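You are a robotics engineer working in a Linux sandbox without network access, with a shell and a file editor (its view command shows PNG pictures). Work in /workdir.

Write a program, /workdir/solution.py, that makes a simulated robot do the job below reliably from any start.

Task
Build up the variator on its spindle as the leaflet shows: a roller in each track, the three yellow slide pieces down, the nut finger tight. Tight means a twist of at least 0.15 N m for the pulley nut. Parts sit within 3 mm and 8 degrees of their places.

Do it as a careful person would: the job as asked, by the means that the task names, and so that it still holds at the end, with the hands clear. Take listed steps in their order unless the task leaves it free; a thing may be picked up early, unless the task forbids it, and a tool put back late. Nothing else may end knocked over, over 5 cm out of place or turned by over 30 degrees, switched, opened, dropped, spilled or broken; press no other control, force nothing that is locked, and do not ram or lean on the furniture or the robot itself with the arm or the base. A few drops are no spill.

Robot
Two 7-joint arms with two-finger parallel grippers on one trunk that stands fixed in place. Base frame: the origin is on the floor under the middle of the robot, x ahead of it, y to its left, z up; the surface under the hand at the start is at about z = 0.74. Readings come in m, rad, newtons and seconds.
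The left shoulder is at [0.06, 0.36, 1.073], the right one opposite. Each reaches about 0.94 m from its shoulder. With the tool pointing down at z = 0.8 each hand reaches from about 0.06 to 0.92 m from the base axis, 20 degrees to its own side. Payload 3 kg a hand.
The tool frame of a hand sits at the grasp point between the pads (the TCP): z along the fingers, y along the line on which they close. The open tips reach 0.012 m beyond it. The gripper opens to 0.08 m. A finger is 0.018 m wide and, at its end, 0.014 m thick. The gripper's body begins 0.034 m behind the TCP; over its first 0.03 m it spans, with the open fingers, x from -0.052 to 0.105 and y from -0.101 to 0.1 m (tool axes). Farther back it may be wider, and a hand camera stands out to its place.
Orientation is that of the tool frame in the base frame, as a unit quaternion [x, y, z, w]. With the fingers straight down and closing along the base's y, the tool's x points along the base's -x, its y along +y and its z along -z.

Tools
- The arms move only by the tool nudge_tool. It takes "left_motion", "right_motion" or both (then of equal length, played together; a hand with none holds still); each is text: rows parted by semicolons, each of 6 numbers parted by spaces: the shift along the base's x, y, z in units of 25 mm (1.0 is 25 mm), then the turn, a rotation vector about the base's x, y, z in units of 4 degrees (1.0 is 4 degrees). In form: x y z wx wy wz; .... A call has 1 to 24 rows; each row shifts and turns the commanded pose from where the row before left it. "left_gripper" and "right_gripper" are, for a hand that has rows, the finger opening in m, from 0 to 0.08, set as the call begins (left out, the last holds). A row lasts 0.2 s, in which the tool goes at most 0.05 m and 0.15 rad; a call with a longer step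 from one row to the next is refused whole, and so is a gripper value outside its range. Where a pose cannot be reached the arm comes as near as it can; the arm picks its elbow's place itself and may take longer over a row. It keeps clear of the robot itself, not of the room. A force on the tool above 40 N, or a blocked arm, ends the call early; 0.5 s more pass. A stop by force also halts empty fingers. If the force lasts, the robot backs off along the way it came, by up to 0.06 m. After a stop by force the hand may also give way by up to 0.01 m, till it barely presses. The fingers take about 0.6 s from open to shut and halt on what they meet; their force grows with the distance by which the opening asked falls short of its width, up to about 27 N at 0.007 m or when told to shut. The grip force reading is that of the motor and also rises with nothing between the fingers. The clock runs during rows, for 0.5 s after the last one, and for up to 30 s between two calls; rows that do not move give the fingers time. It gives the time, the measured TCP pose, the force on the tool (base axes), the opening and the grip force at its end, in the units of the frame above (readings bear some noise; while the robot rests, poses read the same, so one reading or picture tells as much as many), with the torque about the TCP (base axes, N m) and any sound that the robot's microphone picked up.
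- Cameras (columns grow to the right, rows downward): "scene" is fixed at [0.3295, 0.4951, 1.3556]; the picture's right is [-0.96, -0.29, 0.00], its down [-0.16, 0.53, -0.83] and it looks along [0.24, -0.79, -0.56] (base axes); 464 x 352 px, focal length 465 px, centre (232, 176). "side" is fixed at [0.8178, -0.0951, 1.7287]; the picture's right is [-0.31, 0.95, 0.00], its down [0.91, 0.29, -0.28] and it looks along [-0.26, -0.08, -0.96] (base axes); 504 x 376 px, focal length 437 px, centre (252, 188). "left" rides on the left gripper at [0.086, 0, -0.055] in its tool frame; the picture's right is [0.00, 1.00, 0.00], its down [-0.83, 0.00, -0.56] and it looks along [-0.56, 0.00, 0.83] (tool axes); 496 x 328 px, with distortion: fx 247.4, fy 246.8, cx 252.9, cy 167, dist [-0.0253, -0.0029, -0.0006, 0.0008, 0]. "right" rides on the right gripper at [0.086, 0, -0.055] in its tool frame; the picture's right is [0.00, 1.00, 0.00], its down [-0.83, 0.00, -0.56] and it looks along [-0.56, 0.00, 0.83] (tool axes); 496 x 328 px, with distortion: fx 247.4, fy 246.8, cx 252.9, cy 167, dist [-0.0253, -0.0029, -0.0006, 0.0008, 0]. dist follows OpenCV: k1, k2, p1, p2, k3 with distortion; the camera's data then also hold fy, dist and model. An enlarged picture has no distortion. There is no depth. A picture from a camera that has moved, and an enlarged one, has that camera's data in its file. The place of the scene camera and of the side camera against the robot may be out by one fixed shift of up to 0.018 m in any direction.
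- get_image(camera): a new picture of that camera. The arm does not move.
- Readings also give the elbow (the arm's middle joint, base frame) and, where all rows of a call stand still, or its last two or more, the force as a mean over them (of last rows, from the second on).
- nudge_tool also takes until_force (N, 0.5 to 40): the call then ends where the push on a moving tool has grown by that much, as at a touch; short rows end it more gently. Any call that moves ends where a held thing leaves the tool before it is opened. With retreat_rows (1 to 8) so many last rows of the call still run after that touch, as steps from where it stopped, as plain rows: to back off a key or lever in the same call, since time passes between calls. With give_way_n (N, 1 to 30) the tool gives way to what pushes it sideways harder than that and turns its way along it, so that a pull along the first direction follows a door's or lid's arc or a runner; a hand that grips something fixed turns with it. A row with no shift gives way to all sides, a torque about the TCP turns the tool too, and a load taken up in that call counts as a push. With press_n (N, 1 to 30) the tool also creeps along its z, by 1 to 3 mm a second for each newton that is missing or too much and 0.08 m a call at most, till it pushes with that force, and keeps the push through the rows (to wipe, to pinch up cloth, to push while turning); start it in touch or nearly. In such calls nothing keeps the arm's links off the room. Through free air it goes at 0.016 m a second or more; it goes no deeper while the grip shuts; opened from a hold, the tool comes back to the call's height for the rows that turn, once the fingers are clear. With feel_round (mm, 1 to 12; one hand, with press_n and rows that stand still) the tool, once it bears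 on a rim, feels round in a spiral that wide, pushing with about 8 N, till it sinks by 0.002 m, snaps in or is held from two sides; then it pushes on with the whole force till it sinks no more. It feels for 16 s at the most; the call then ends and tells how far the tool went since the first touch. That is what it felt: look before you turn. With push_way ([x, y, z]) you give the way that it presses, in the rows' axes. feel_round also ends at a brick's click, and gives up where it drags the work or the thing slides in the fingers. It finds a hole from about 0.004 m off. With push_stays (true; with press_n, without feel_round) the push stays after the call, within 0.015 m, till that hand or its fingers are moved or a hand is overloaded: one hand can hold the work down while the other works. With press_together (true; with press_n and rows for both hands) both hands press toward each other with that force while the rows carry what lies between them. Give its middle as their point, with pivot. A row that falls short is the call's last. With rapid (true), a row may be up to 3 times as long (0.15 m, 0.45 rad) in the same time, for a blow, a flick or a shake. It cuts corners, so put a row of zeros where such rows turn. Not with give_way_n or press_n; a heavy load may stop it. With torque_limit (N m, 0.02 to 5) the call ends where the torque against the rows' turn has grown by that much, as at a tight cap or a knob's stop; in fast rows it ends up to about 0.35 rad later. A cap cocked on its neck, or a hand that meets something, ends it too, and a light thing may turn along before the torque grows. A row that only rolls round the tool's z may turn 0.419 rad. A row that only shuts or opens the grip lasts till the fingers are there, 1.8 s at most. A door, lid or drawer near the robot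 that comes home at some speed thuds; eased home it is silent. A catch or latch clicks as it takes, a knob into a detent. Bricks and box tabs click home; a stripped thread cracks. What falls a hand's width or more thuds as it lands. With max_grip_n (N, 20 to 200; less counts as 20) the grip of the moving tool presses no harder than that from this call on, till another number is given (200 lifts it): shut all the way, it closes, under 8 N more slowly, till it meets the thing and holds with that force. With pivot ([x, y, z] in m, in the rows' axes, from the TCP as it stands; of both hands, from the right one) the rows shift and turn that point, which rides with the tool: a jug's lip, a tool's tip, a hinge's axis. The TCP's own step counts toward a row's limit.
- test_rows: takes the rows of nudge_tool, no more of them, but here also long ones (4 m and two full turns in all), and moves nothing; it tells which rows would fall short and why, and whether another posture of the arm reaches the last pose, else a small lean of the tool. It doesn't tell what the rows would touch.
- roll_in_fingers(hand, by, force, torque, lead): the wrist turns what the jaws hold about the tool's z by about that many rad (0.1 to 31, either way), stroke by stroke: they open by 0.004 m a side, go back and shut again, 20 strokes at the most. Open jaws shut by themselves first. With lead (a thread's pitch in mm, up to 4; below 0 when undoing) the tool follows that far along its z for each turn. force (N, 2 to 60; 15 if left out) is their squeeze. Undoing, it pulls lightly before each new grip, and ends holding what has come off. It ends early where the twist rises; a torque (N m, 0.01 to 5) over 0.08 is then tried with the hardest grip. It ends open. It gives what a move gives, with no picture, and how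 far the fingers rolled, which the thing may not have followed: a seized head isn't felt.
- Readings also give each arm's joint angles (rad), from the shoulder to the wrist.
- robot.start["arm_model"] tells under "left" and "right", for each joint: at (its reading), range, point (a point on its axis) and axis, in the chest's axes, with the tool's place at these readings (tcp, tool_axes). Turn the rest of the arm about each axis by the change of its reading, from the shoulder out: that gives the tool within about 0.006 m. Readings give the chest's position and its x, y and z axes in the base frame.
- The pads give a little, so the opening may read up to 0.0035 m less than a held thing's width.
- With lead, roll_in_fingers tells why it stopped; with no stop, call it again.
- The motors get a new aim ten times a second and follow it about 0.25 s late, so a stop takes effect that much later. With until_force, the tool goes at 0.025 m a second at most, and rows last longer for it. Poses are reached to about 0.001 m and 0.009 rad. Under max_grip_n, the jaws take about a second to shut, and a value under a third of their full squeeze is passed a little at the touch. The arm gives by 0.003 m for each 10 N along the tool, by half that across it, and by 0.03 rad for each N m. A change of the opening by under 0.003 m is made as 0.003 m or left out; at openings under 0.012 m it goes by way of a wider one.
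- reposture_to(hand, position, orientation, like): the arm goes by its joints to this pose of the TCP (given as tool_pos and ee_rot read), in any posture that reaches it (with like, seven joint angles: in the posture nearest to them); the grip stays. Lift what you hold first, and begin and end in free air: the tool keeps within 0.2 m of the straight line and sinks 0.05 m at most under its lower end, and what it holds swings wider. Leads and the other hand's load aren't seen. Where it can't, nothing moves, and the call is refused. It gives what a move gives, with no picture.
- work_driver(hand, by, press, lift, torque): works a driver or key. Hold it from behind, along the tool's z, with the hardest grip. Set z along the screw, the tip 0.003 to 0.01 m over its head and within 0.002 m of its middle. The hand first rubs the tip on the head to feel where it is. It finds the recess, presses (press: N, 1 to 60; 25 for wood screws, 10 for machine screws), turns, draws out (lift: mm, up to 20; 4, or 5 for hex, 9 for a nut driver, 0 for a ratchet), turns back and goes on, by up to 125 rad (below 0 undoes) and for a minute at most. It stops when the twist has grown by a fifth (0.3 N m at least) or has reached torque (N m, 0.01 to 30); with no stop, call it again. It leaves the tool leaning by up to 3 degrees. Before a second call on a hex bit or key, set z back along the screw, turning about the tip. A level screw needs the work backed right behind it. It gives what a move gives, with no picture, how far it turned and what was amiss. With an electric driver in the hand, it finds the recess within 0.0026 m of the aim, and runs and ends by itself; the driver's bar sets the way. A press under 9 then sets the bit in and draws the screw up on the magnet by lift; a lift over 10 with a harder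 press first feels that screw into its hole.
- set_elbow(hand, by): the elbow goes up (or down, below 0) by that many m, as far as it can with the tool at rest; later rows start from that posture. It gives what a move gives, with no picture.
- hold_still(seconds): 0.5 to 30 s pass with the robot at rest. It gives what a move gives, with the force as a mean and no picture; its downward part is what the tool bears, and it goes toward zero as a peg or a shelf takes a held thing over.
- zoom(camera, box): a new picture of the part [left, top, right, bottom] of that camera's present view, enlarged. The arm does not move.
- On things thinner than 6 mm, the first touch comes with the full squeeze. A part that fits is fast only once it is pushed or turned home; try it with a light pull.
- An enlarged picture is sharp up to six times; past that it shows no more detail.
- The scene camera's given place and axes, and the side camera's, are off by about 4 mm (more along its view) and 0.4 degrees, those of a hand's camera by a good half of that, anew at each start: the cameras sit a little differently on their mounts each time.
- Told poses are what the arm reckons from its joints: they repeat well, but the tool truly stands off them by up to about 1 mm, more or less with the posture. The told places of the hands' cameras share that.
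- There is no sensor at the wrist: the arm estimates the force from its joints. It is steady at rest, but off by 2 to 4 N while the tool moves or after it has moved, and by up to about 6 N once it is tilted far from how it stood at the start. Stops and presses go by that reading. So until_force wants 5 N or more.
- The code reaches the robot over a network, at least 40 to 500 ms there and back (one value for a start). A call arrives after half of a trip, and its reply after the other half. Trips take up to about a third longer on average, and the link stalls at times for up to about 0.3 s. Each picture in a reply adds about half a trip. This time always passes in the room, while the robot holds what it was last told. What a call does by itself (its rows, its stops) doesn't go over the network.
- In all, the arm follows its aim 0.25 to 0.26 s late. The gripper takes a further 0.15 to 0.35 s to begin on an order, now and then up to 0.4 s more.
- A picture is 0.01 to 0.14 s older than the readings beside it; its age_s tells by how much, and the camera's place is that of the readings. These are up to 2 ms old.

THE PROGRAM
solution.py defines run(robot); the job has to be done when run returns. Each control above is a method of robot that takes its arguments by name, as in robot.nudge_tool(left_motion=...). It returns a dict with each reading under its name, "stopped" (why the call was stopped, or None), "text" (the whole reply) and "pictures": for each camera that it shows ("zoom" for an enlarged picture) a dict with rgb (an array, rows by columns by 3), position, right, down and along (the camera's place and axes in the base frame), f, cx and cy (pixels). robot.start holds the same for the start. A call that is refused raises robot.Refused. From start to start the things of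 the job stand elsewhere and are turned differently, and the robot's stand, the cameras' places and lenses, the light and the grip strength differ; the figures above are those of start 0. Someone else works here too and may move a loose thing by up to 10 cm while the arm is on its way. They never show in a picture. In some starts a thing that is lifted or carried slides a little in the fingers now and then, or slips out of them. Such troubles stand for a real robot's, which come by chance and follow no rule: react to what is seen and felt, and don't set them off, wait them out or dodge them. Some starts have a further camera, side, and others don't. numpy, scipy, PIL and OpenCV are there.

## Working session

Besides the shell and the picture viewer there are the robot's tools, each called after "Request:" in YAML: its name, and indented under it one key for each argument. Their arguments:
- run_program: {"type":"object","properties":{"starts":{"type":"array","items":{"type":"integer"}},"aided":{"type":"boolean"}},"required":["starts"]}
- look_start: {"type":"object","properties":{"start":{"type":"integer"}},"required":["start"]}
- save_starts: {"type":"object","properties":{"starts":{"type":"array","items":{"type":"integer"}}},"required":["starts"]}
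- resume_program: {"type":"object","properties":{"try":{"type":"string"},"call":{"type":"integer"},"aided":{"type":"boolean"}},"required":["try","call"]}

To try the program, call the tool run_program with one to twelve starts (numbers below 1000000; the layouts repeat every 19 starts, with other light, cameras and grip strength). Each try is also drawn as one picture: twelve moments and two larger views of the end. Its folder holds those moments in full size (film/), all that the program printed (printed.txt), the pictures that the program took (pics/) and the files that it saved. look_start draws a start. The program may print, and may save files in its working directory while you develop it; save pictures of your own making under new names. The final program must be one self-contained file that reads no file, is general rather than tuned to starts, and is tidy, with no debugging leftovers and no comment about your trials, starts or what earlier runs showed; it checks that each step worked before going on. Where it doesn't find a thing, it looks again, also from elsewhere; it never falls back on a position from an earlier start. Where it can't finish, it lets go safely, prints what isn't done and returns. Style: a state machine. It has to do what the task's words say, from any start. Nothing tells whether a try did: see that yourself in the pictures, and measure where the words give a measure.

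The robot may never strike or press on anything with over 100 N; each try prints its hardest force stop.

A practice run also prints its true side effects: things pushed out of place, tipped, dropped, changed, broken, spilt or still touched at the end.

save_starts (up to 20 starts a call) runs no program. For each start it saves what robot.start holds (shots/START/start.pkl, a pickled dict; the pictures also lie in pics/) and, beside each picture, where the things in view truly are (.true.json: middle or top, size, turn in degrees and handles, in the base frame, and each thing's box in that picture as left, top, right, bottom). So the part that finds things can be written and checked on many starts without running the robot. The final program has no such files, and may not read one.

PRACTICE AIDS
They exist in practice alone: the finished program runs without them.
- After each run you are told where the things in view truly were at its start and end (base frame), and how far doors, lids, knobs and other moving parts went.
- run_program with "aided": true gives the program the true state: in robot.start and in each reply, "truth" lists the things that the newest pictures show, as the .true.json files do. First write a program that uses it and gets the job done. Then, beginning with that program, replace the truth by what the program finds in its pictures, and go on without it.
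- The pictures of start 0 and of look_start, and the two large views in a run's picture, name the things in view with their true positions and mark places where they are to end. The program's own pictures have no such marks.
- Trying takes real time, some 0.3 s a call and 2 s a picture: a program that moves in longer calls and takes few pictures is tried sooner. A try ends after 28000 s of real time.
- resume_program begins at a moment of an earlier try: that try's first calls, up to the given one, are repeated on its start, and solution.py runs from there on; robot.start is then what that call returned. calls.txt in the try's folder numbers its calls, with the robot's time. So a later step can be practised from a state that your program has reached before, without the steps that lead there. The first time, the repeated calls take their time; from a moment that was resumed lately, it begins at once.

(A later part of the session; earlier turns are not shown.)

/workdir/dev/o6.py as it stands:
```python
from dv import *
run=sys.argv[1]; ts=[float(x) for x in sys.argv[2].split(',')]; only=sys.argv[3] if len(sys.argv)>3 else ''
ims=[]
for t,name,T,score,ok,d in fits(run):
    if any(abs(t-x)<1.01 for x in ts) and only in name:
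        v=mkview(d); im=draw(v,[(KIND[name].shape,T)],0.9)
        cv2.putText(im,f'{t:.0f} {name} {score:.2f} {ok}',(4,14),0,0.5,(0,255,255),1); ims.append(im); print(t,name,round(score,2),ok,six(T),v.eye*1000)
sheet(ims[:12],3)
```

```bash
cd /workdir; grep -v -E "looks|choose|fitted|taken|approach take" runs/027_start3/log.txt | cut -c1-150 | sed 's/  */ /g' | awk '$1>=95' | sed 's/survey \[\].*/survey/' | head -70; echo; grep -v -E "looks|choose|fitted|taken|approach take" runs/027_start5/log.txt | cut -c1-150 | sed 's/  */ /g' | awk '$1>=150' | sed 's/survey \[\].*/survey/' | head -30
```

```text
 98 30 in hand True 0.62 [ 0.5 -0.1 0.6 -0. 0. 0. ]
 102 30 >> take: the part left the fingers
 129 49 survey
 144 52 in hand True 0.63 [ 0.2 -0.2 0.3 0.1 0. -0. ]
 148 52 >> take: the part left the fingers
 174 72 survey
 191 76 in hand True 0.61 [ 0. 0.2 -0.1 0.1 0.3 -0. ]
 198 76 >> fit: the part left the fingers
 202 80 sits sliding sheave False 0.13 [-4.2 -4. 1.5 0.4 58.9]
 231 101 survey
 245 105 in hand True 0.63 [ 0.3 -0.1 0.4 0. 0.1 0.1]
 249 105 >> take: the part left the fingers
 278 127 survey
 292 131 in hand True 0.62 [0.5 0.7 0.5 0. 0.1 0. ]
 295 131 >> take: the part left the fingers
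 324 153 survey
 344 157 in hand True 0.61 [ 0.2 0.1 0.3 0. -0. 0.1]
 354 159 in hand True 0.62 [-0.1 0.1 -0.1 -0.1 -0. 0.1]
 365 159 creep True [-0.1 -0.5 2.8 -0. 0. -0. ] [-0.3 -0.1 -1.1]
 368 159 let go at [ 0.1 -1.1 -0.1 -0. 0. -0. ]
 368 163 sits sliding sheave True 0.62 [-0.1 0.1 -0.2 0. 0. ]
 374 164 approach approach [ 524.1 -174.3 750.5 0. -0. 137. ] True ('roller', 0, 'direct', [522.0, -173.0, 767.0], 'yaw', -43, 'lean', 0)
 382 164 in hand True 0.83 [-0.2 -0.1 -0.2 0.1 0. -0.3]
 391 164 in hand True 0.87 [-0.1 0.1 -0.2 0.1 -0. -0.2]
 391 165 sheave 0.6 [ -0.2 -0.3 179.4] []
 400 165 let go at [-0.3 -0. -1.6 0.2 0.1 0. ]
 402 166 sheave 0.65 [ 0.2 -0.7 179.4] []
 402 167 sits roller True 0.68 [ 0.1 -0.9 -0. 0.1 -0.1]
 414 168 in hand True 0.84 [-0.1 0.1 -0.1 0.1 -0. 0. ]
 419 168 >> fit: the part left the fingers
 421 168 sits roller False 0.0 [-0.3 -1.5 3.8 1.6 -0.4]
 446 188 survey
 459 189 in hand True 0.86 [-0.1 0.2 -0.1 0.1 0. 0.1]
 468 189 in hand True 0.79 [-0.1 0.2 -0.2 -0.3 -0. -0.3]
 468 190 sheave 0.61 [ -0.5 -0. 179.4] []
 476 190 creep True [ 0.4 -0.1 9.4 -0.1 0.2 -0.1] [-0.9 0.2 2.5]
 479 190 let go at [-0.3 -0.2 6.6 -0.1 0.2 -0.1]
 480 191 sheave 0.7 [ 0.5 -0.8 177.1] []
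 480 191 sits roller True 0.71 [ 0.3 -0.4 -0. 0.1 -0. ]
 485 192 approach approach [ 562.8 -145. 750.5 0. -0. 97.7] True ('roller', 0, 'direct', [563.0, -147.0, 767.0], 'yaw', -82, 'lean', 0)
 493 193 in hand True 0.81 [-0. 0.1 -0. 0.1 -0. 0.3]
 501 193 in hand True 0.76 [ 0. 0.1 0. 0.2 -0. 0.1]
 501 194 sheave 0.58 [ 0.3 0.5 177.2] []
 508 194 creep True [ 0.2 0.1 4.3 0.1 0.1 -0.1] [-1. -1. 1.2]
 511 194 let go at [-0.2 0.1 0.7 0.1 0.1 -0.1]
 511 195 sheave 0.6 [ 0.4 0. 176.6] []
 511 195 sits roller True 0.79 [-0.4 0.1 0.1 0.1 0.2]
 523 196 in hand True 0.6 [-0.2 -0.1 -0.3 0. 0. -0.3]
 526 196 in hand True 0.62 [-0.2 -0.1 -0.3 0. -0. -0.2]
 532 196 creep True [ 0.2 -0.3 3.4 -0. 0.2 0.1] [-0.7 -0.3 -0.3]
 534 196 let go at [-0.5 0. -0. -0. 0.2 -0. ]
 534 196 >> set the roller aside
 544 197 in hand True 0.82 [ 0.1 -0.4 0.1 0. 0. -0.5]
 556 198 in hand True 0.81 [ 0. 0.1 0.1 0.2 -0. -0.8]
 556 199 sheave 0.61 [ 0.3 0.3 176.7] []
 563 199 creep True [ 0.8 0.3 6.6 -0.1 0.1 0.1] [-1.7 0.4 -0.6]
 566 199 let go at [-0.3 -0.2 3.5 -0.1 0.1 0.1]
 567 200 sheave 0.63 [ 0.7 0.8 176.7] []
 567 200 sits roller True 0.72 [-0.3 0.6 -0.2 0.2 -0.1]
 577 201 in hand True 0.49 [ 0.2 0. 0.3 -0. -0.1 -0. ]
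 581 201 in hand True 0.44 [ 0.1 0.4 0.1 -0. 0. -0.1]
 588 201 creep True [-0.1 0.1 3.2 0.1 0.2 -0.3] [-0.8 -1.1 -2. ]
 591 201 let go at [-0.1 -0.1 -0.5 0.1 0. 0.4]
 591 201 >> set the roller aside
 601 202 in hand True 0.84 [-0.1 0. -0.1 0. -0. -0.7]
 610 202 in hand True 0.77 [ 0. 0.1 0. 0. -0. -0.6]
 610 203 sheave 0.6 [ 0.3 -0.2 176.6] []
 617 203 creep True [ 0.3 -0.3 6.6 -0. 0.1 -0.1] [-1.3 -0.6 1.9]
 620 203 let go at [ 0. -0. 3.6 -0. 0.1 -0.1]
 622 204 sheave 0.7 [ -1. 0.1 176.2] []

 156 30 in hand True 0.62 [ 0.3 0.2 0.4 0. -0.1 -0.1]
 165 31 in hand True 0.62 [ 0.3 -0.1 0.4 0. -0.1 -0.1]
 175 31 creep True [ 0.1 0. 3.3 -0.1 -0.1 0. ] [-1.1 -1. -2.8]
 179 31 let go at [-0.2 -0.3 0.2 -0.1 -0.1 -0. ]
 179 34 sits sliding sheave True 0.61 [ 0.1 -0.4 0.1 0.1 0. ]
 193 35 in hand True 0.85 [ 0.1 -0. 0.1 0.1 -0. -0.2]
 202 35 in hand True 0.84 [ 0.2 -0.1 0.2 -0.1 -0. -0.4]
 202 36 sheave 0.59 [ 0.3 -0. 60. ] []
 214 36 let go at [-0.3 0.3 -2.9 -0.2 -0.1 0. ]
 216 37 sheave 0.69 [ 0.5 -0.4 60. ] []
 216 37 sits roller True 0.65 [-0.2 0. 0.9 0.4 -0.6]
 227 38 in hand True 0.86 [-0.1 -0. -0.1 0. 0. 0.3]
 235 38 in hand True 0.76 [-0.1 -0.1 -0.1 -0.1 0. 0.2]
 235 39 sheave 0.62 [ 0.4 -0.1 60. ] []
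 244 39 creep True [ 0.4 0.1 8.9 -0.3 -0.2 0.1] [ 0.3 0.2 -0.2]
 247 39 let go at [-0.3 0.2 4.9 -0. 0.4 0.1]
 249 40 sheave 0.66 [ 0.3 0.5 58.9] []
 249 40 sits roller True 0.76 [ 1. -0.3 0. 0.1 -0.1]
 261 41 in hand True 0.82 [-0.3 -0.2 -0.4 -0. -0. -0.4]
 269 41 in hand True 0.74 [ 0.2 0.1 -1.3 0.7 0. 0.1]
 269 42 sheave 0.63 [ 0.3 0.2 58.9] []
 277 42 creep True [ 0.8 0.8 10.2 -0.2 0.1 -0.1] [-1.4 0.5 0.7]
 277 42 >> the roller stopped 7.2 mm above its seat
 279 42 in hand True 0.65 [ 1.6 -0.1 -1.7 -0.6 -0. 2. ]
 279 42 >> fit: the roller sits 3.5 mm and 2 degrees off in the fingers
 282 43 in hand True 0.67 [ 0.3 0.2 0.9 -0.4 -0. -3. ]
 289 43 creep True [ 0.7 0.5 5. 0. -0. 0.1] [-0.1 1.6 -0.4]
 292 43 let go at [-0.8 -0.6 1.7 -0.1 0.2 -0. ]
 292 43 >> set the roller aside
 302 43 in hand True 0.83 [-0.3 -0.2 -0.4 -0.1 -0. -0.3]
```

```bash
cd /workdir; grep -h calibrated runs/027_start*/log.txt; cd dev; python3 o6.py 027_start5 261,269,279,282 roller; awk '$1>=258 && $1<=283' ../runs/027_start5/trace.txt | cut -c1-130 | sed 's/  */ /g; s/q \[.*//'
```

```text
    39    3 calibrated [ 2.6 -1.8  0.8 -0.  -0.1  0.2] [ 533.3 -234.9  740.1    0.     0.     0.1] [15.  20.9]
    34    3 calibrated [-4.  -0.8 -0.2  0.1 -0.2  0.1] [ 632.8 -234.6  740.7    0.     0.     0.2] [12.7 22.3]
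    40    3 calibrated [ 2.3  1.6 -1.  -0.1  0.1 -0.2] [ 532.5 -284.6  740.     0.     0.     0.2] [16.1 17.6]
    36    3 calibrated [ 1.8 -1.  -2.4  0.  -0.2  0. ] [ 633.3 -184.8  740.1    0.     0.     0. ] [18.1 14.4]
    30    3 calibrated [-1.5  1.7  2.1  0.3  0.   0.1] [ 483.7 -284.7  740.5    0.     0.     0.1] [25.5  6.6]
    30    3 calibrated [-0.9  1.4  2.8 -0.1  0.   0.2] [ 582.6 -285.6  739.7    0.     0.    -0.1] [18.8 16.5]
261.1 roller fit 0.82 True [560.9  30.8 749.7   0.1   0.1 121.9] [607.4 -47.8 822.4]
268.6 roller fit 0.74 True [ 634.1 -157.8  828.6   -0.3   -0.4   88.7] [ 631.1 -246.3  898.4]
279.2 roller fit 0.65 True [ 634.5 -159.9  829.1    0.4    0.7   86.7] [ 632.1 -246.5  897.6]
282.1 roller fit 0.67 True [ 633.9 -157.5  855.6    0.7    1.    89.7] [ 631.7 -246.9  927.5]
 261.1 r nudge tool [562.7 27.9 765.4] yaw 122 aim-tool [-0.2 0.1 0.6 0.2 0.1 -0.2] F [ 0.1 -0.4 -1.6] gap 23.6 
 262.9 r nudge tool [562.6 27.8 765.3] yaw 122 aim-tool [-0.1 0.2 0.7 0.3 -0. -0.2] F [ 0.1 -0.4 -1.5] gap 12.7 
 265.2 r nudge tool [562.3 27.8 795.2] yaw 122 aim-tool [ 0.2 0.2 0.8 0.3 -0. -0.2] F [-0.7 -0.1 -4. ] gap 12.7 
 266.9 r repos tool [ 633.8 -159.3 856.6] yaw 89 aim-tool [ 0.2 0.5 -0. -0.1 -0.2 0.2] F [ 0.4 2.1 -1.8] gap 12.7 
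 268.6 r nudge tool [ 634.1 -158.3 841.4] yaw 89 aim-tool [-0.1 -0.5 0.2 -0.1 -0.2 0. ] F [-0.2 1.4 0.7] gap 12.7 
 271.7 r nudge tool [ 634.3 -158.3 841.6] yaw 89 aim-tool [ 0.1 -0.6 -0. -0.3 0.1 0.3] F [ 0.4 0.5 -0.2] gap 12.7 
 273.8 r nudge tool [ 634.5 -158.9 820.3] yaw 89 aim-tool [-0.1 -0. 1. -0.2 0.1 0.1] F [-0.7 2. -2. ] gap 12.7 
 275.7 r nudge tool [ 635. -158.3 811.5] yaw 89 aim-tool [0. 0. 0. 0. 0. 0.] F [-0.9 0.3 -0.8] gap 12.7 
 277.1 r nudge tool [ 635.2 -158.1 811.5] yaw 89 aim-tool [0. 0. 0. 0. 0. 0.] F [-1.4 0.5 0.7] gap 12.7 
 279.2 r nudge tool [ 634.8 -159. 840.2] yaw 89 aim-tool [ 0.4 0.9 0.1 -0.2 0. 0. ] F [ 0.6 -1.3 -2.7] gap 12.7 
 282.1 r nudge tool [ 634.6 -159.1 870.2] yaw 89 aim-tool [ 0.6 1. 0.1 -0.2 0. 0.2] F [-0.3 -0.1 -1.6] gap 12.7 
```

View /tmp/m.png

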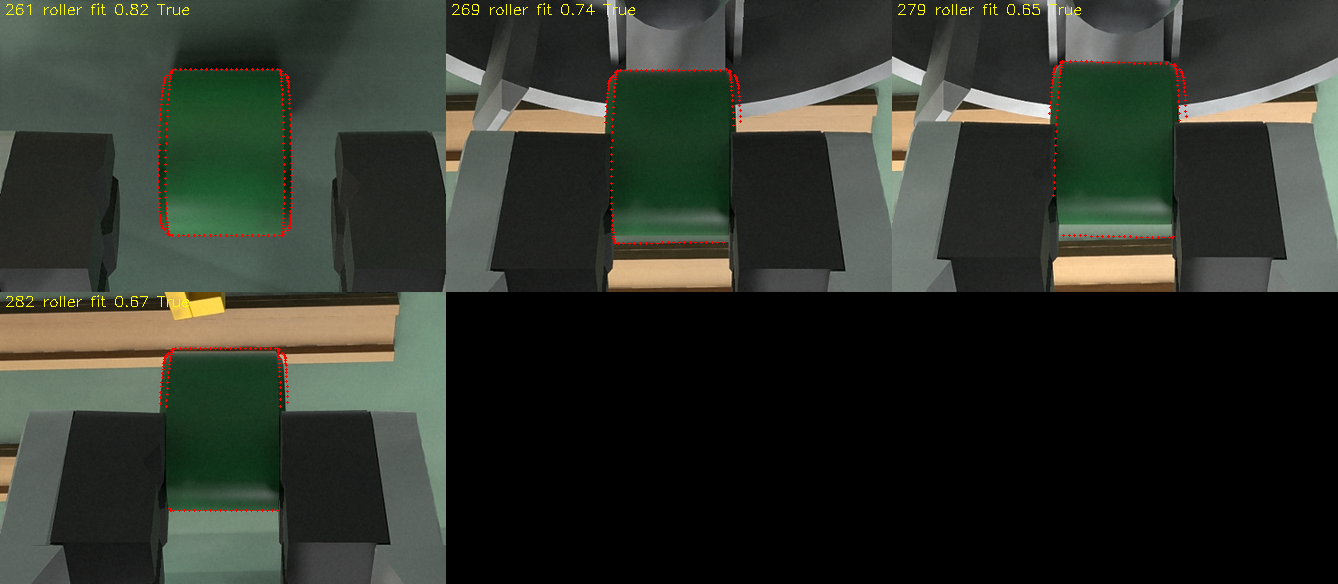

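```bash
cd /workdir/dev; ls; wc -l p*.py; cat p1_geometry.py p2_shapes.py
```

```text
build.sh
dbg.py
dv.py
e1.py
e10.py
e2.py
e3.py
e4.py
e5.py
e6.py
e7.py
e8.py
e9.py
ed.py
lg.sh
lib0.py
m1.py
m2.py
m3.py
m4.py
m5.py
mont.py
o1.py
o10.py
o11.py
o12.py
o2.py
o3.py
o4.py
o5.py
o6.py
o7.py
o8.py
o9.py
off.py
p1_geometry.py
p2_shapes.py
p3_seeing.py
p4_arm.py
p5_bench.py
p6_planner.py
p7_job.py
t1.py
t2.py
t3.py
vis.py
  190 p1_geometry.py
  242 p2_shapes.py
  266 p3_seeing.py
  192 p4_arm.py
  239 p5_bench.py
  221 p6_planner.py
  487 p7_job.py
 1837 total
"""Builds up a variator on its spindle with the right arm.

The hand camera is calibrated on the spindle, every part is found by matching its shape to the
edges in enlarged pictures, and a state machine takes the parts through the leaflet's steps:
boss, sliding sheave, six rollers, ramp plate, three slide pieces, washer, nut.
"""
import itertools
from collections import namedtuple
from dataclasses import dataclass, field
from functools import cached_property

import cv2
import numpy as np
from scipy.spatial.transform import Rotation

MM = 0.001
DEG = np.pi / 180
UP = np.array([0.0, 0.0, 1.0])


# ---------------------------------------------------------------- geometry

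def unit(v):
    v = np.asarray(v, float)
    return v / np.maximum(np.linalg.norm(v, axis=-1, keepdims=True), 1e-12)


def pose(position=(0, 0, 0), turn=(0, 0, 0)):
    """A 4 x 4 pose, or a stack of them, from positions and rotation vectors."""
    position, turn = np.broadcast_arrays(np.asarray(position, float), np.asarray(turn, float))
    T = np.tile(np.eye(4), position.shape[:-1] + (1, 1))
    T[..., :3, :3] = Rotation.from_rotvec(np.array(turn)).as_matrix()
    T[..., :3, 3] = position
    return T


def frame(position, axes):
    """A pose from a position and its three axes."""
    return pose(position, Rotation.from_matrix(np.array(axes, float).T).as_rotvec())


def upright(x, y, z, yaw=0.0):
    return pose((x, y, z), (0, 0, yaw))


def inverse(T):
    return np.linalg.inv(T)


def carry(T, points):
    shift = T[:3, 3] if T.ndim == 2 else T[:, None, :3, 3]
    return np.asarray(points) @ np.swapaxes(T[..., :3, :3], -1, -2) + shift


def stepped(T, step):
    """T shifted by step[:3] and turned about its own origin by step[3:], in the outer axes."""
    moved = pose(T[:3, 3] + step[:3], step[3:])
    moved[:3, :3] = moved[:3, :3] @ T[:3, :3]
    return moved


def wrapped(angle, period=2 * np.pi):
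    return (angle + period / 2) % period - period / 2


def yaw_of(T):
    return np.arctan2(T[..., 1, 0] - T[..., 0, 1], T[..., 0, 0] + T[..., 1, 1])


def tilt_of(T):
    return np.arccos(np.clip(T[..., 2, 2], -1, 1))


def difference(T, U):
    """The step that takes T to U."""
    turn = Rotation.from_matrix(U[..., :3, :3] @ np.swapaxes(T[..., :3, :3], -1, -2)).as_rotvec()
    return np.concatenate([U[..., :3, 3] - T[..., :3, 3], turn], axis=-1)


def turn_onto(a, b):
    """The least turn that takes the direction a to b, as a rotation vector."""
    axis = np.cross(a, b) + (1e-9, 0, 0)
    return unit(axis) * np.arctan2(np.linalg.norm(axis), np.dot(a, b))


def raised(T, height):
    return pose(np.multiply.outer(height, UP)) @ T


def ring(radius, z, count=48):
    a = np.arange(count) * 2 * np.pi / count
    return np.c_[radius * np.cos(a), radius * np.sin(a), np.full(count, float(z))]


def lathe(profile, count=48):
    return np.array([ring(r, z, count) for r, z in profile])


def capped(rings):
    rings = np.array(rings, float)
    ends = [np.broadcast_to(r.mean(0), r.shape)[None] for r in (rings[0], rings[-1])]
    return np.concatenate([ends[0], rings, ends[1]])


def rectangle(x0, x1, y0, y1, z):
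    return [(x0, y0, z), (x1, y0, z), (x1, y1, z), (x0, y1, z)]


def block(x0, x1, y0, y1, z0, z1):
    return capped([rectangle(x0, x1, y0, y1, z0), rectangle(x0, x1, y0, y1, z1)])


def spun(solid, degrees):
    return carry(upright(0, 0, 0, np.radians(degrees)), solid)


class Shape:
    """A body made of lofts (stacks of rings, in mm), with the edges that a camera can see of it.

    Its paint, if it has one, shows on at least the share of it that cover gives.
    """

    def __init__(self, solids, spacing, paint=None, cover=1.0):
        ends, normals, triangles = [], [], []
        for solid in solids:
            a = np.asarray(solid, float) * MM
            b = np.roll(a, -1, 1)
            n = unit(np.cross(b[1:] - a[:-1], a[1:] - b[:-1]))
            ends += [np.stack([a[1:-1], b[1:-1]], 2), np.stack([a[:-1], a[1:]], 2)]
            normals += [np.stack([n[:-1], n[1:]], 2), np.stack([np.roll(n, 1, 1), n], 2)]
            triangles += [np.stack([a[:-1], b[:-1], b[1:]], 2), np.stack([a[:-1], b[1:], a[1:]], 2)]
        ends = np.concatenate([e.reshape(-1, 2, 3) for e in ends])
        normals = np.concatenate([n.reshape(-1, 2, 3) for n in normals])
        triangles = np.concatenate([t.reshape(-1, 3, 3) for t in triangles])
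        area = np.linalg.norm(np.cross(triangles[:, 1] - triangles[:, 0], triangles[:, 2] - triangles[:, 0]), axis=1)
        self.triangles = triangles[area > 1e-11]
        self.corners = np.unique(self.triangles.reshape(-1, 3).round(6), axis=0)
        self.middle = (self.corners.min(0) + self.corners.max(0)) / 2
        self.radius = np.linalg.norm(self.corners - self.middle, axis=1).max()
        run = ends[:, 1] - ends[:, 0]
        length = np.linalg.norm(run, axis=1)
        bend = np.sum(normals[:, 0] * normals[:, 1], axis=1)
        real = (length > 1e-5) & (bend < 0.9999) & (np.linalg.norm(normals, axis=2).min(1) > 0.5)
        counts = np.where(real, np.maximum(1, np.round(length / (spacing * MM))), 0).astype(int)
        edge = np.repeat(np.arange(len(ends)), counts)
        share = (np.arange(len(edge)) - np.repeat(np.cumsum(counts) - counts, counts) + 0.5) / counts[edge]
        self.points = ends[edge, 0] + run[edge] * share[:, None]
        self.tangents = unit(run[edge])
        self.normals = normals[edge]
        self.crease = bend[edge] < 0.9
        self.paint, self.cover = paint, cover
        self.inside = None if paint is None else self.middle + 0.85 * (self.skin(5) - self.middle)

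    def skin(self, spacing):
        """Points all over the surface, about spacing (mm) apart."""
        points = [self.corners]
        for triangle in self.triangles:
            count = int(2 * np.ptp(triangle, axis=0).max() / (spacing * MM)) + 1
            u, v = np.triu_indices(count + 1)
            points.append(np.c_[u, v - u, count - v] @ triangle / count)
        points = np.concatenate(points)
        return points[np.unique(np.round(points / (spacing * MM)), axis=0, return_index=True)[1]]

    def edges(self, T, eye):
        """Indices of the edge points that the body itself does not hide from the eye."""
        facing = np.einsum('ijk,ik->ij', self.normals, self.points - carry(inverse(T), eye))
        index = np.flatnonzero((facing[:, 0] * facing[:, 1] < 0) | self.crease)
        return index[~self.hides(T, eye, carry(T, self.points[index]))]

    def hides(self, T, eye, points):
        """Which of the points lie behind the body, seen from the eye."""
        to_body = inverse(T)
        eye = carry(to_body, eye)
        rays = carry(to_body, points) - eye
        near = np.linalg.norm(np.cross(unit(rays), self.middle - eye), axis=1) < self.radius
        hidden = np.zeros(len(rays), bool)
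        if near.any():
            hidden[near] = self.depth(eye, rays[near]) < 0.997
        return hidden

    def depth(self, eye, rays):
        """How far along each ray, in its own lengths, the body is first met."""
        a, b, c = (self.triangles - eye).transpose(1, 0, 2)
        sides = [np.cross(a, b), np.cross(b, c), np.cross(c, a)]
        volume = np.sum(a * sides[1], axis=1)
        u, v, w = [rays.astype(np.float32) @ (s * np.sign(volume)[:, None]).T.astype(np.float32) for s in sides]
        ray, face = np.nonzero((u > 0) & (v > 0) & (w > 0))
        depth = np.full(len(rays), np.inf)
        np.minimum.at(depth, ray, np.abs(volume[face]) / (u[ray, face] + v[ray, face] + w[ray, face]))
        return depth


# ---------------------------------------------------------------- the shapes of the things, in mm

def fixture_solids():
    profile = [(0, 19.5), (55, 19.5), (55, 22.5), (7, 31.5), (7, 71.5), (6, 74.5), (6, 89.5), (4.55, 91.5), (0, 91.5)]
    return [lathe(profile, 96), block(-49.7, 49.7, -49.7, 49.7, 0, 11.3)]


def boss_solids():
    return [lathe([(7.3, 0.85), (8.15, 0), (9.8, 0), (11.1, 1.3), (11.1, 28.8), (9.8, 30.1), (8.15, 30.1),
                   (7.3, 29.25), (7.3, 0.85)])]


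def rib_solids():
    rib = capped([rectangle(43, 53, -2, 2, 12.5), rectangle(43, 53, -2, 2, 38), rectangle(44, 53, -1, 1, 40)])
    return [spun(rib, angle) for angle in (0, 120, 240)]


def sheave_solids():
    """The guide ribs stand at 0, 120 and 240 degrees, the roller tracks at 30 degrees from them."""
    solids = [lathe([(11.3, 0), (16, 0), (55, 10.5), (55, 30.2), (51.9, 30.2), (51.9, 11.5), (16, 11.5), (16, 28.2),
                     (15.4, 28.8), (11.3, 28.8), (11.3, 0)], 72)]
    ramp = capped([[(31, y, 11.5), (51.5, y, 11.5), (51.5, y, 29)] for y in (-7.6, 7.6)])
    for angle in range(30, 390, 60):
        solids += [spun(solid, angle) for solid in
                   (block(16, 51, 7.6, 8.9, 11.5, 22.3), block(16, 51, -8.9, -7.6, 11.5, 22.3), ramp)]
    return solids + rib_solids()


def roller_solids():
    """The axis lies along y, through the origin."""
    tube = lathe([(3.5, -7.1), (8.35, -7.1), (9.15, -6.3), (9.15, 6.3), (8.35, 7.1), (3.5, 7.1), (3.5, -7.1)], 40)
    return [carry(pose(turn=(90 * DEG, 0, 0)), tube)]


def plate_solids():
    """The notches lie at 0, 120 and 240 degrees."""
    side = np.arcsin(6.5 / 51)
    third = [(38.7, -6.5, 0), (38.7, 6.5, 0)]
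    third += [(51 * np.cos(a), 51 * np.sin(a), 0) for a in np.linspace(side, 120 * DEG - side, 24)]
    hub = [(14 * np.cos(a), 14 * np.sin(a), 0) for a in np.r_[-30, 30, np.linspace(31, 89, 24)] * DEG]
    outline, inner = (np.concatenate([spun(points, angle) for angle in (0, 120, 240)]) for points in (third, hub))
    up = 3 * UP
    return [np.array([inner, outline, outline + up, inner + up]),
            lathe([(15, 2), (15, 3), (15, 13.5), (14.5, 14), (7.8, 14), (7.3, 13.5), (7.3, 0)])]


def slide_solids():
    """The slot opens toward +x."""
    solids = [block(-7, -2.1, -8, 8, 6.3, 15),
              capped([rectangle(-4, -2.1, -4.8, 4.8, 0), rectangle(-5.4, -2.1, -6.1, 6.1, 2),
                      rectangle(-5.4, -2.1, -6.1, 6.1, 6.3)])]
    for k in (1, -1):
        solids += [block(-2.1, 6.5, 2.4 * k, 8 * k, 6.3, 15),
                   capped([rectangle(-2.1, 6.5, 3.1 * k, 4.8 * k, 0), rectangle(-2.1, 6.5, 2.4 * k, 6.1 * k, 2),
                           rectangle(-2.1, 6.5, 2.4 * k, 6.1 * k, 6.3)])]
    return solids


def washer_solids():
    return [lathe([(6.3, 0), (14, 0), (14, 3), (6.3, 3), (6.3, 0)])]


def nut_solids():
    """Two of the flats face +y and -y."""
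    corner = 19 / np.sqrt(3)
    return [lathe([(6, 0), (13, 0), (13, 1.2), (11.8, 2.1), (6, 2.1)]),
            np.array([ring(9, 2, 6), ring(corner, 2.1, 6), ring(corner, 12.4, 6), ring(9, 12.4, 6)]),
            lathe([(9.4, 12.4), (8.9, 13), (6, 13), (6, 0)])]


def pad_solids():
    """One fingertip in the tool's axes, its face at y = 0."""
    return [capped([rectangle(-8.8, 8.8, y0, y1, -7), rectangle(-8.8, 8.8, y0, y1, 8.1), rectangle(-4.5, 4.5, y0, y1, 11)])
            for y0, y1 in ((0, 9.3), (9.3, 14.3))]


def shank_solids():
    return [capped([rectangle(-9, 9, 8, 16, -7), rectangle(-11, 11, 19, 29, -25), rectangle(-11, 11, 12, 29, -38)])]


def palm_solids():
    return [block(-22, 22, -104, 104, -60, -34), block(-32, 32, -104, 104, -105, -60),
            block(-54, -28, -19, 19, -86, -44), block(74, 114, -16, 16, -88, -48), block(32, 74, -12, 12, -100, -64)]


def wrist_solids():
    return [lathe([(0, -270), (58, -270), (58, -105), (0, -105)], 16)]


FIXTURE = Shape(fixture_solids(), 1.6)
RIBS = Shape(rib_solids(), 0.8)
PAD = Shape(pad_solids(), 0.6)
FINGER = Shape([solid * (1.04, 1.02, 1.04) - (0, 0.2, 0) for solid in pad_solids() + shank_solids()], 2)
PALM = Shape(palm_solids(), 5)
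TIP = 12.5 * MM
TIP_SKIN = PAD.skin(3.5) + (0, 0, TIP - PAD.corners[:, 2].max())
ARM_SKIN = np.concatenate([PALM.skin(9), Shape(wrist_solids(), 5).skin(30)])
SHANK_SKIN = Shape(shank_solids(), 2).skin(5)
FIXTURE_POSTS = [(0, 0, 0, 7, 92), (0, 0, 0, 30, 31), (0, 0, 0, 55, 27)]
FIXTURE_POSTS += [(x, y, 0, 10, 16) for x in (-41, 41) for y in (-41, 41)]


def both_fingers(points, gap):
    side = points + (0, gap / 2, 0)
    return np.concatenate([side, side * (1, -1, 1)])


# ---------------------------------------------------------------- the kinds of parts

DOWN = pose(turn=(0, np.pi, 0))
MAT, GREY, GREEN, GOLD, WOOD, UNSEEN = range(6)
X, Y, Z = np.eye(3)
ALL_ROUND = ring(1, 0, 24)
Grip = namedtuple('Grip', 'centre axes width bite')


def pointing_down(position, yaw=0.0, pitch=0.0):
    """A tool pose; at yaw 0 the camera is on the robot's side, and a positive pitch lifts it."""
    return upright(*position, yaw) @ DOWN @ pose(turn=(0, pitch, 0))


@dataclass(eq=False)
class Kind:
    """What is known of one kind of part. Lengths are in mm and angles in degrees.

    grips: where the pads can take it, along which lines, and how far down the tips go past that place;
        it is fitted with the first one.
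    posts: upright tubes (x, y, inner radius, outer radius, top) that enclose it.
    seat: the radius and the height of its place, from the foot of the fixture.
    entry, drop: how far above its place it begins to engage, and from how far it may be let go.
    period: the turn after which it looks the same; spin: the axis about which it is round.
    fallen: the directions that point up when it has fallen over.
    lean: how far it may lean on a rest; tipping: the tilt from which it still drops upright.
    """
    name: str
    shape: Shape
    grips: list
    posts: list
    seat: tuple
    entry: float
    drop: float
    count: int = 1
    period: float = 0
    spin: np.ndarray = None
    fallen: tuple = ()
    lean: float = 0
    tipping: float = 5

    def __post_init__(self):
        self.skin = self.shape.skin(5)

    def up(self, T):
        """The direction in it that points up when it is ready to be fitted."""
        if self.spin is Y:
            return unit(UP - T[..., 2:3, 1] * T[..., :3, 1] + 1e-6 * T[..., :3, 2])
        return T[..., :3, 2] * (np.where(T[..., 2:3, 2] < 0, -1, 1) if self.spin is Z else 1)

    def askew(self, T):
        return np.arccos(np.clip(self.up(T)[..., 2], -1, 1))

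    def plainest(self, T):
        """Among the poses in which a round part looks the same, the one with a level axis across it."""
        if self.spin is None:
            return T
        axis = T[:3, 1] if self.spin is Y else self.up(T)
        level = unit(np.cross(axis + 1e-6 * X, UP))
        axes = [level, axis, np.cross(level, axis)] if self.spin is Y else [np.cross(level, axis), level, axis]
        return frame(carry(T, self.shape.middle), axes) @ pose(-self.shape.middle)

    def standing(self, T, level):
        """The pose moved up or down till the part bears on this level."""
        return raised(T, level - carry(T, self.shape.corners)[:, 2].min())

    def turned(self, T, turn):
        middle = carry(T, self.shape.middle)
        return pose(middle, turn) @ pose(-middle) @ T

    def at_rest(self, T, level):
        """The nearest pose in which it lies still on this level."""
        ups = [self.up(T)] + [T[:3, :3] @ unit(way) for way in self.fallen]
        return self.standing(self.turned(T, turn_onto(max(ups, key=lambda up: up[2]), UP)), level)

    def ways_to_lie(self, point, level):
        """Rough poses about a point, for all the ways in which it may lie on this level."""
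        ready = [upright(0, 0, 0, yaw * DEG) for yaw in np.arange(0, self.period or 1, 12)]
        poses = ready + [pose(turn=self.lean * DEG * axis) @ T for T in ready for axis in ring(1, 0, 8) if self.lean]
        poses += [pose(turn=yaw * DEG * UP) @ pose(turn=turn_onto(unit(way), UP))
                  for way in self.fallen for yaw in (np.arange(0, 360, 15) if way is not self.spin else [0])]
        return [self.standing(pose(point - carry(T, self.shape.middle)) @ T, level) for T in poses]


BOSS = Kind('boss', Shape(boss_solids(), 0.8, GREY, 0.25),
            [Grip((0, 0, 25), ALL_ROUND, 22, 5.5), Grip((0, 0, 5), [Y, -Y], 22, 5.5)],
            [(0, 0, 0, 11, 30)], seat=(0, 30.2), entry=62, drop=8, spin=Z, fallen=(X,), tipping=20)
SHEAVE = Kind('sliding sheave', Shape(sheave_solids(), 1.5, GREY, 0.6), [Grip((0, 0, 26.5), ALL_ROUND, 32, 3)],
              [(0, 0, 0, 16, 29), (0, 0, 0, 52, 22.3), (0, 0, 52, 55, 30.2)]
              + [(x, y, 0, 2.5, 40) for radius in (45, 48, 51) for x, y, _ in ring(radius, 0, 3)],
              seat=(0, 30), entry=62, drop=4, period=120)
ROLLER = Kind('roller', Shape(roller_solids(), 0.6, GREEN, 0.9),
              [Grip((-2.3, 0, 0), [Y, -Y], 14, -3.5), Grip((0, 0, 0), [Y, -Y], 14, 4), Grip((0, 0, 0), [X, -X], 18, 4),
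               Grip((0, 0, 0), ALL_ROUND[:, (0, 2, 1)], 18, 3)],
              [(x, y, 0, 5.7, 9) for x in (-4.5, 4.5) for y in (-3.2, 3.2)],
              seat=(28, 50), entry=14, drop=6.5, count=6, period=180, spin=Y, fallen=(Y, -Y), tipping=25)
PLATE = Kind('ramp plate', Shape(plate_solids(), 1.2, GREY, 0.7), [Grip((0, 0, 10), ALL_ROUND, 30, 4)],
             [(0, 0, 0, 51, 3), (0, 0, 0, 15, 14)], seat=(0, 60.2), entry=32, drop=3, period=120, lean=7)
SLIDE = Kind('slide piece', Shape(slide_solids(), 0.6, GOLD, 0.9),
             [Grip((0, 0, 11.5), [Y, -Y], 16, 3.2), Grip((-0.25, 0, 11.5), [X, -X], 13.5, 3.2)],
             [(x, y, 0, 4.8, 15) for x in (-3.4, 3) for y in (-4.2, 4.2)],
             seat=(44.9, 57), entry=14, drop=2.5, count=3, period=360, fallen=(X, -X, Y, -Y, -Z), tipping=18)
WASHER = Kind('washer', Shape(washer_solids(), 0.6, GREY, 0.6), [Grip((0, 0, 1.5), ALL_ROUND, 28, 4)],
              [(0, 0, 0, 14, 3)], seat=(0, 74), entry=18, drop=8, spin=Z, lean=28, tipping=30)
NUT = Kind('nut', Shape(nut_solids(), 0.6, GOLD, 0.65), [Grip((0, 0, 7.5), ALL_ROUND[2::4], 19, 3.8)],
           [(0, 0, 0, 11, 13), (0, 0, 0, 13, 2)], seat=(0, 77), entry=15, drop=10.5, period=60,
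           fallen=(-Z, (0, 0.96, -0.28)), tipping=40)
STEPS = [BOSS, SHEAVE, ROLLER, PLATE, SLIDE, WASHER, NUT]


@dataclass(eq=False)
class Part:
    kind: Kind
    pose: np.ndarray
    seated: bool = False
    on_table: bool = True
    score: float = 1.0
    missed: list = field(default_factory=list)
    rechecks: int = 0

    @property
    def middle(self):
        return carry(self.pose, self.kind.shape.middle)

    def posts(self):
        """Upright tubes that enclose it, in the base frame."""
        if tilt_of(self.pose) < 4 * DEG:
            posts = np.array(self.kind.posts) * MM
            places = carry(self.pose, posts[:, (0, 1, 4)])
            return np.c_[places[:, :2], posts[:, 2:4], places[:, 2]]
        corners = carry(self.pose, self.kind.shape.corners)
        radius = np.linalg.norm((corners - self.middle)[:, :2], axis=1).max()
        return np.array([[*self.middle[:2], 0, radius, corners[:, 2].max()]])
```

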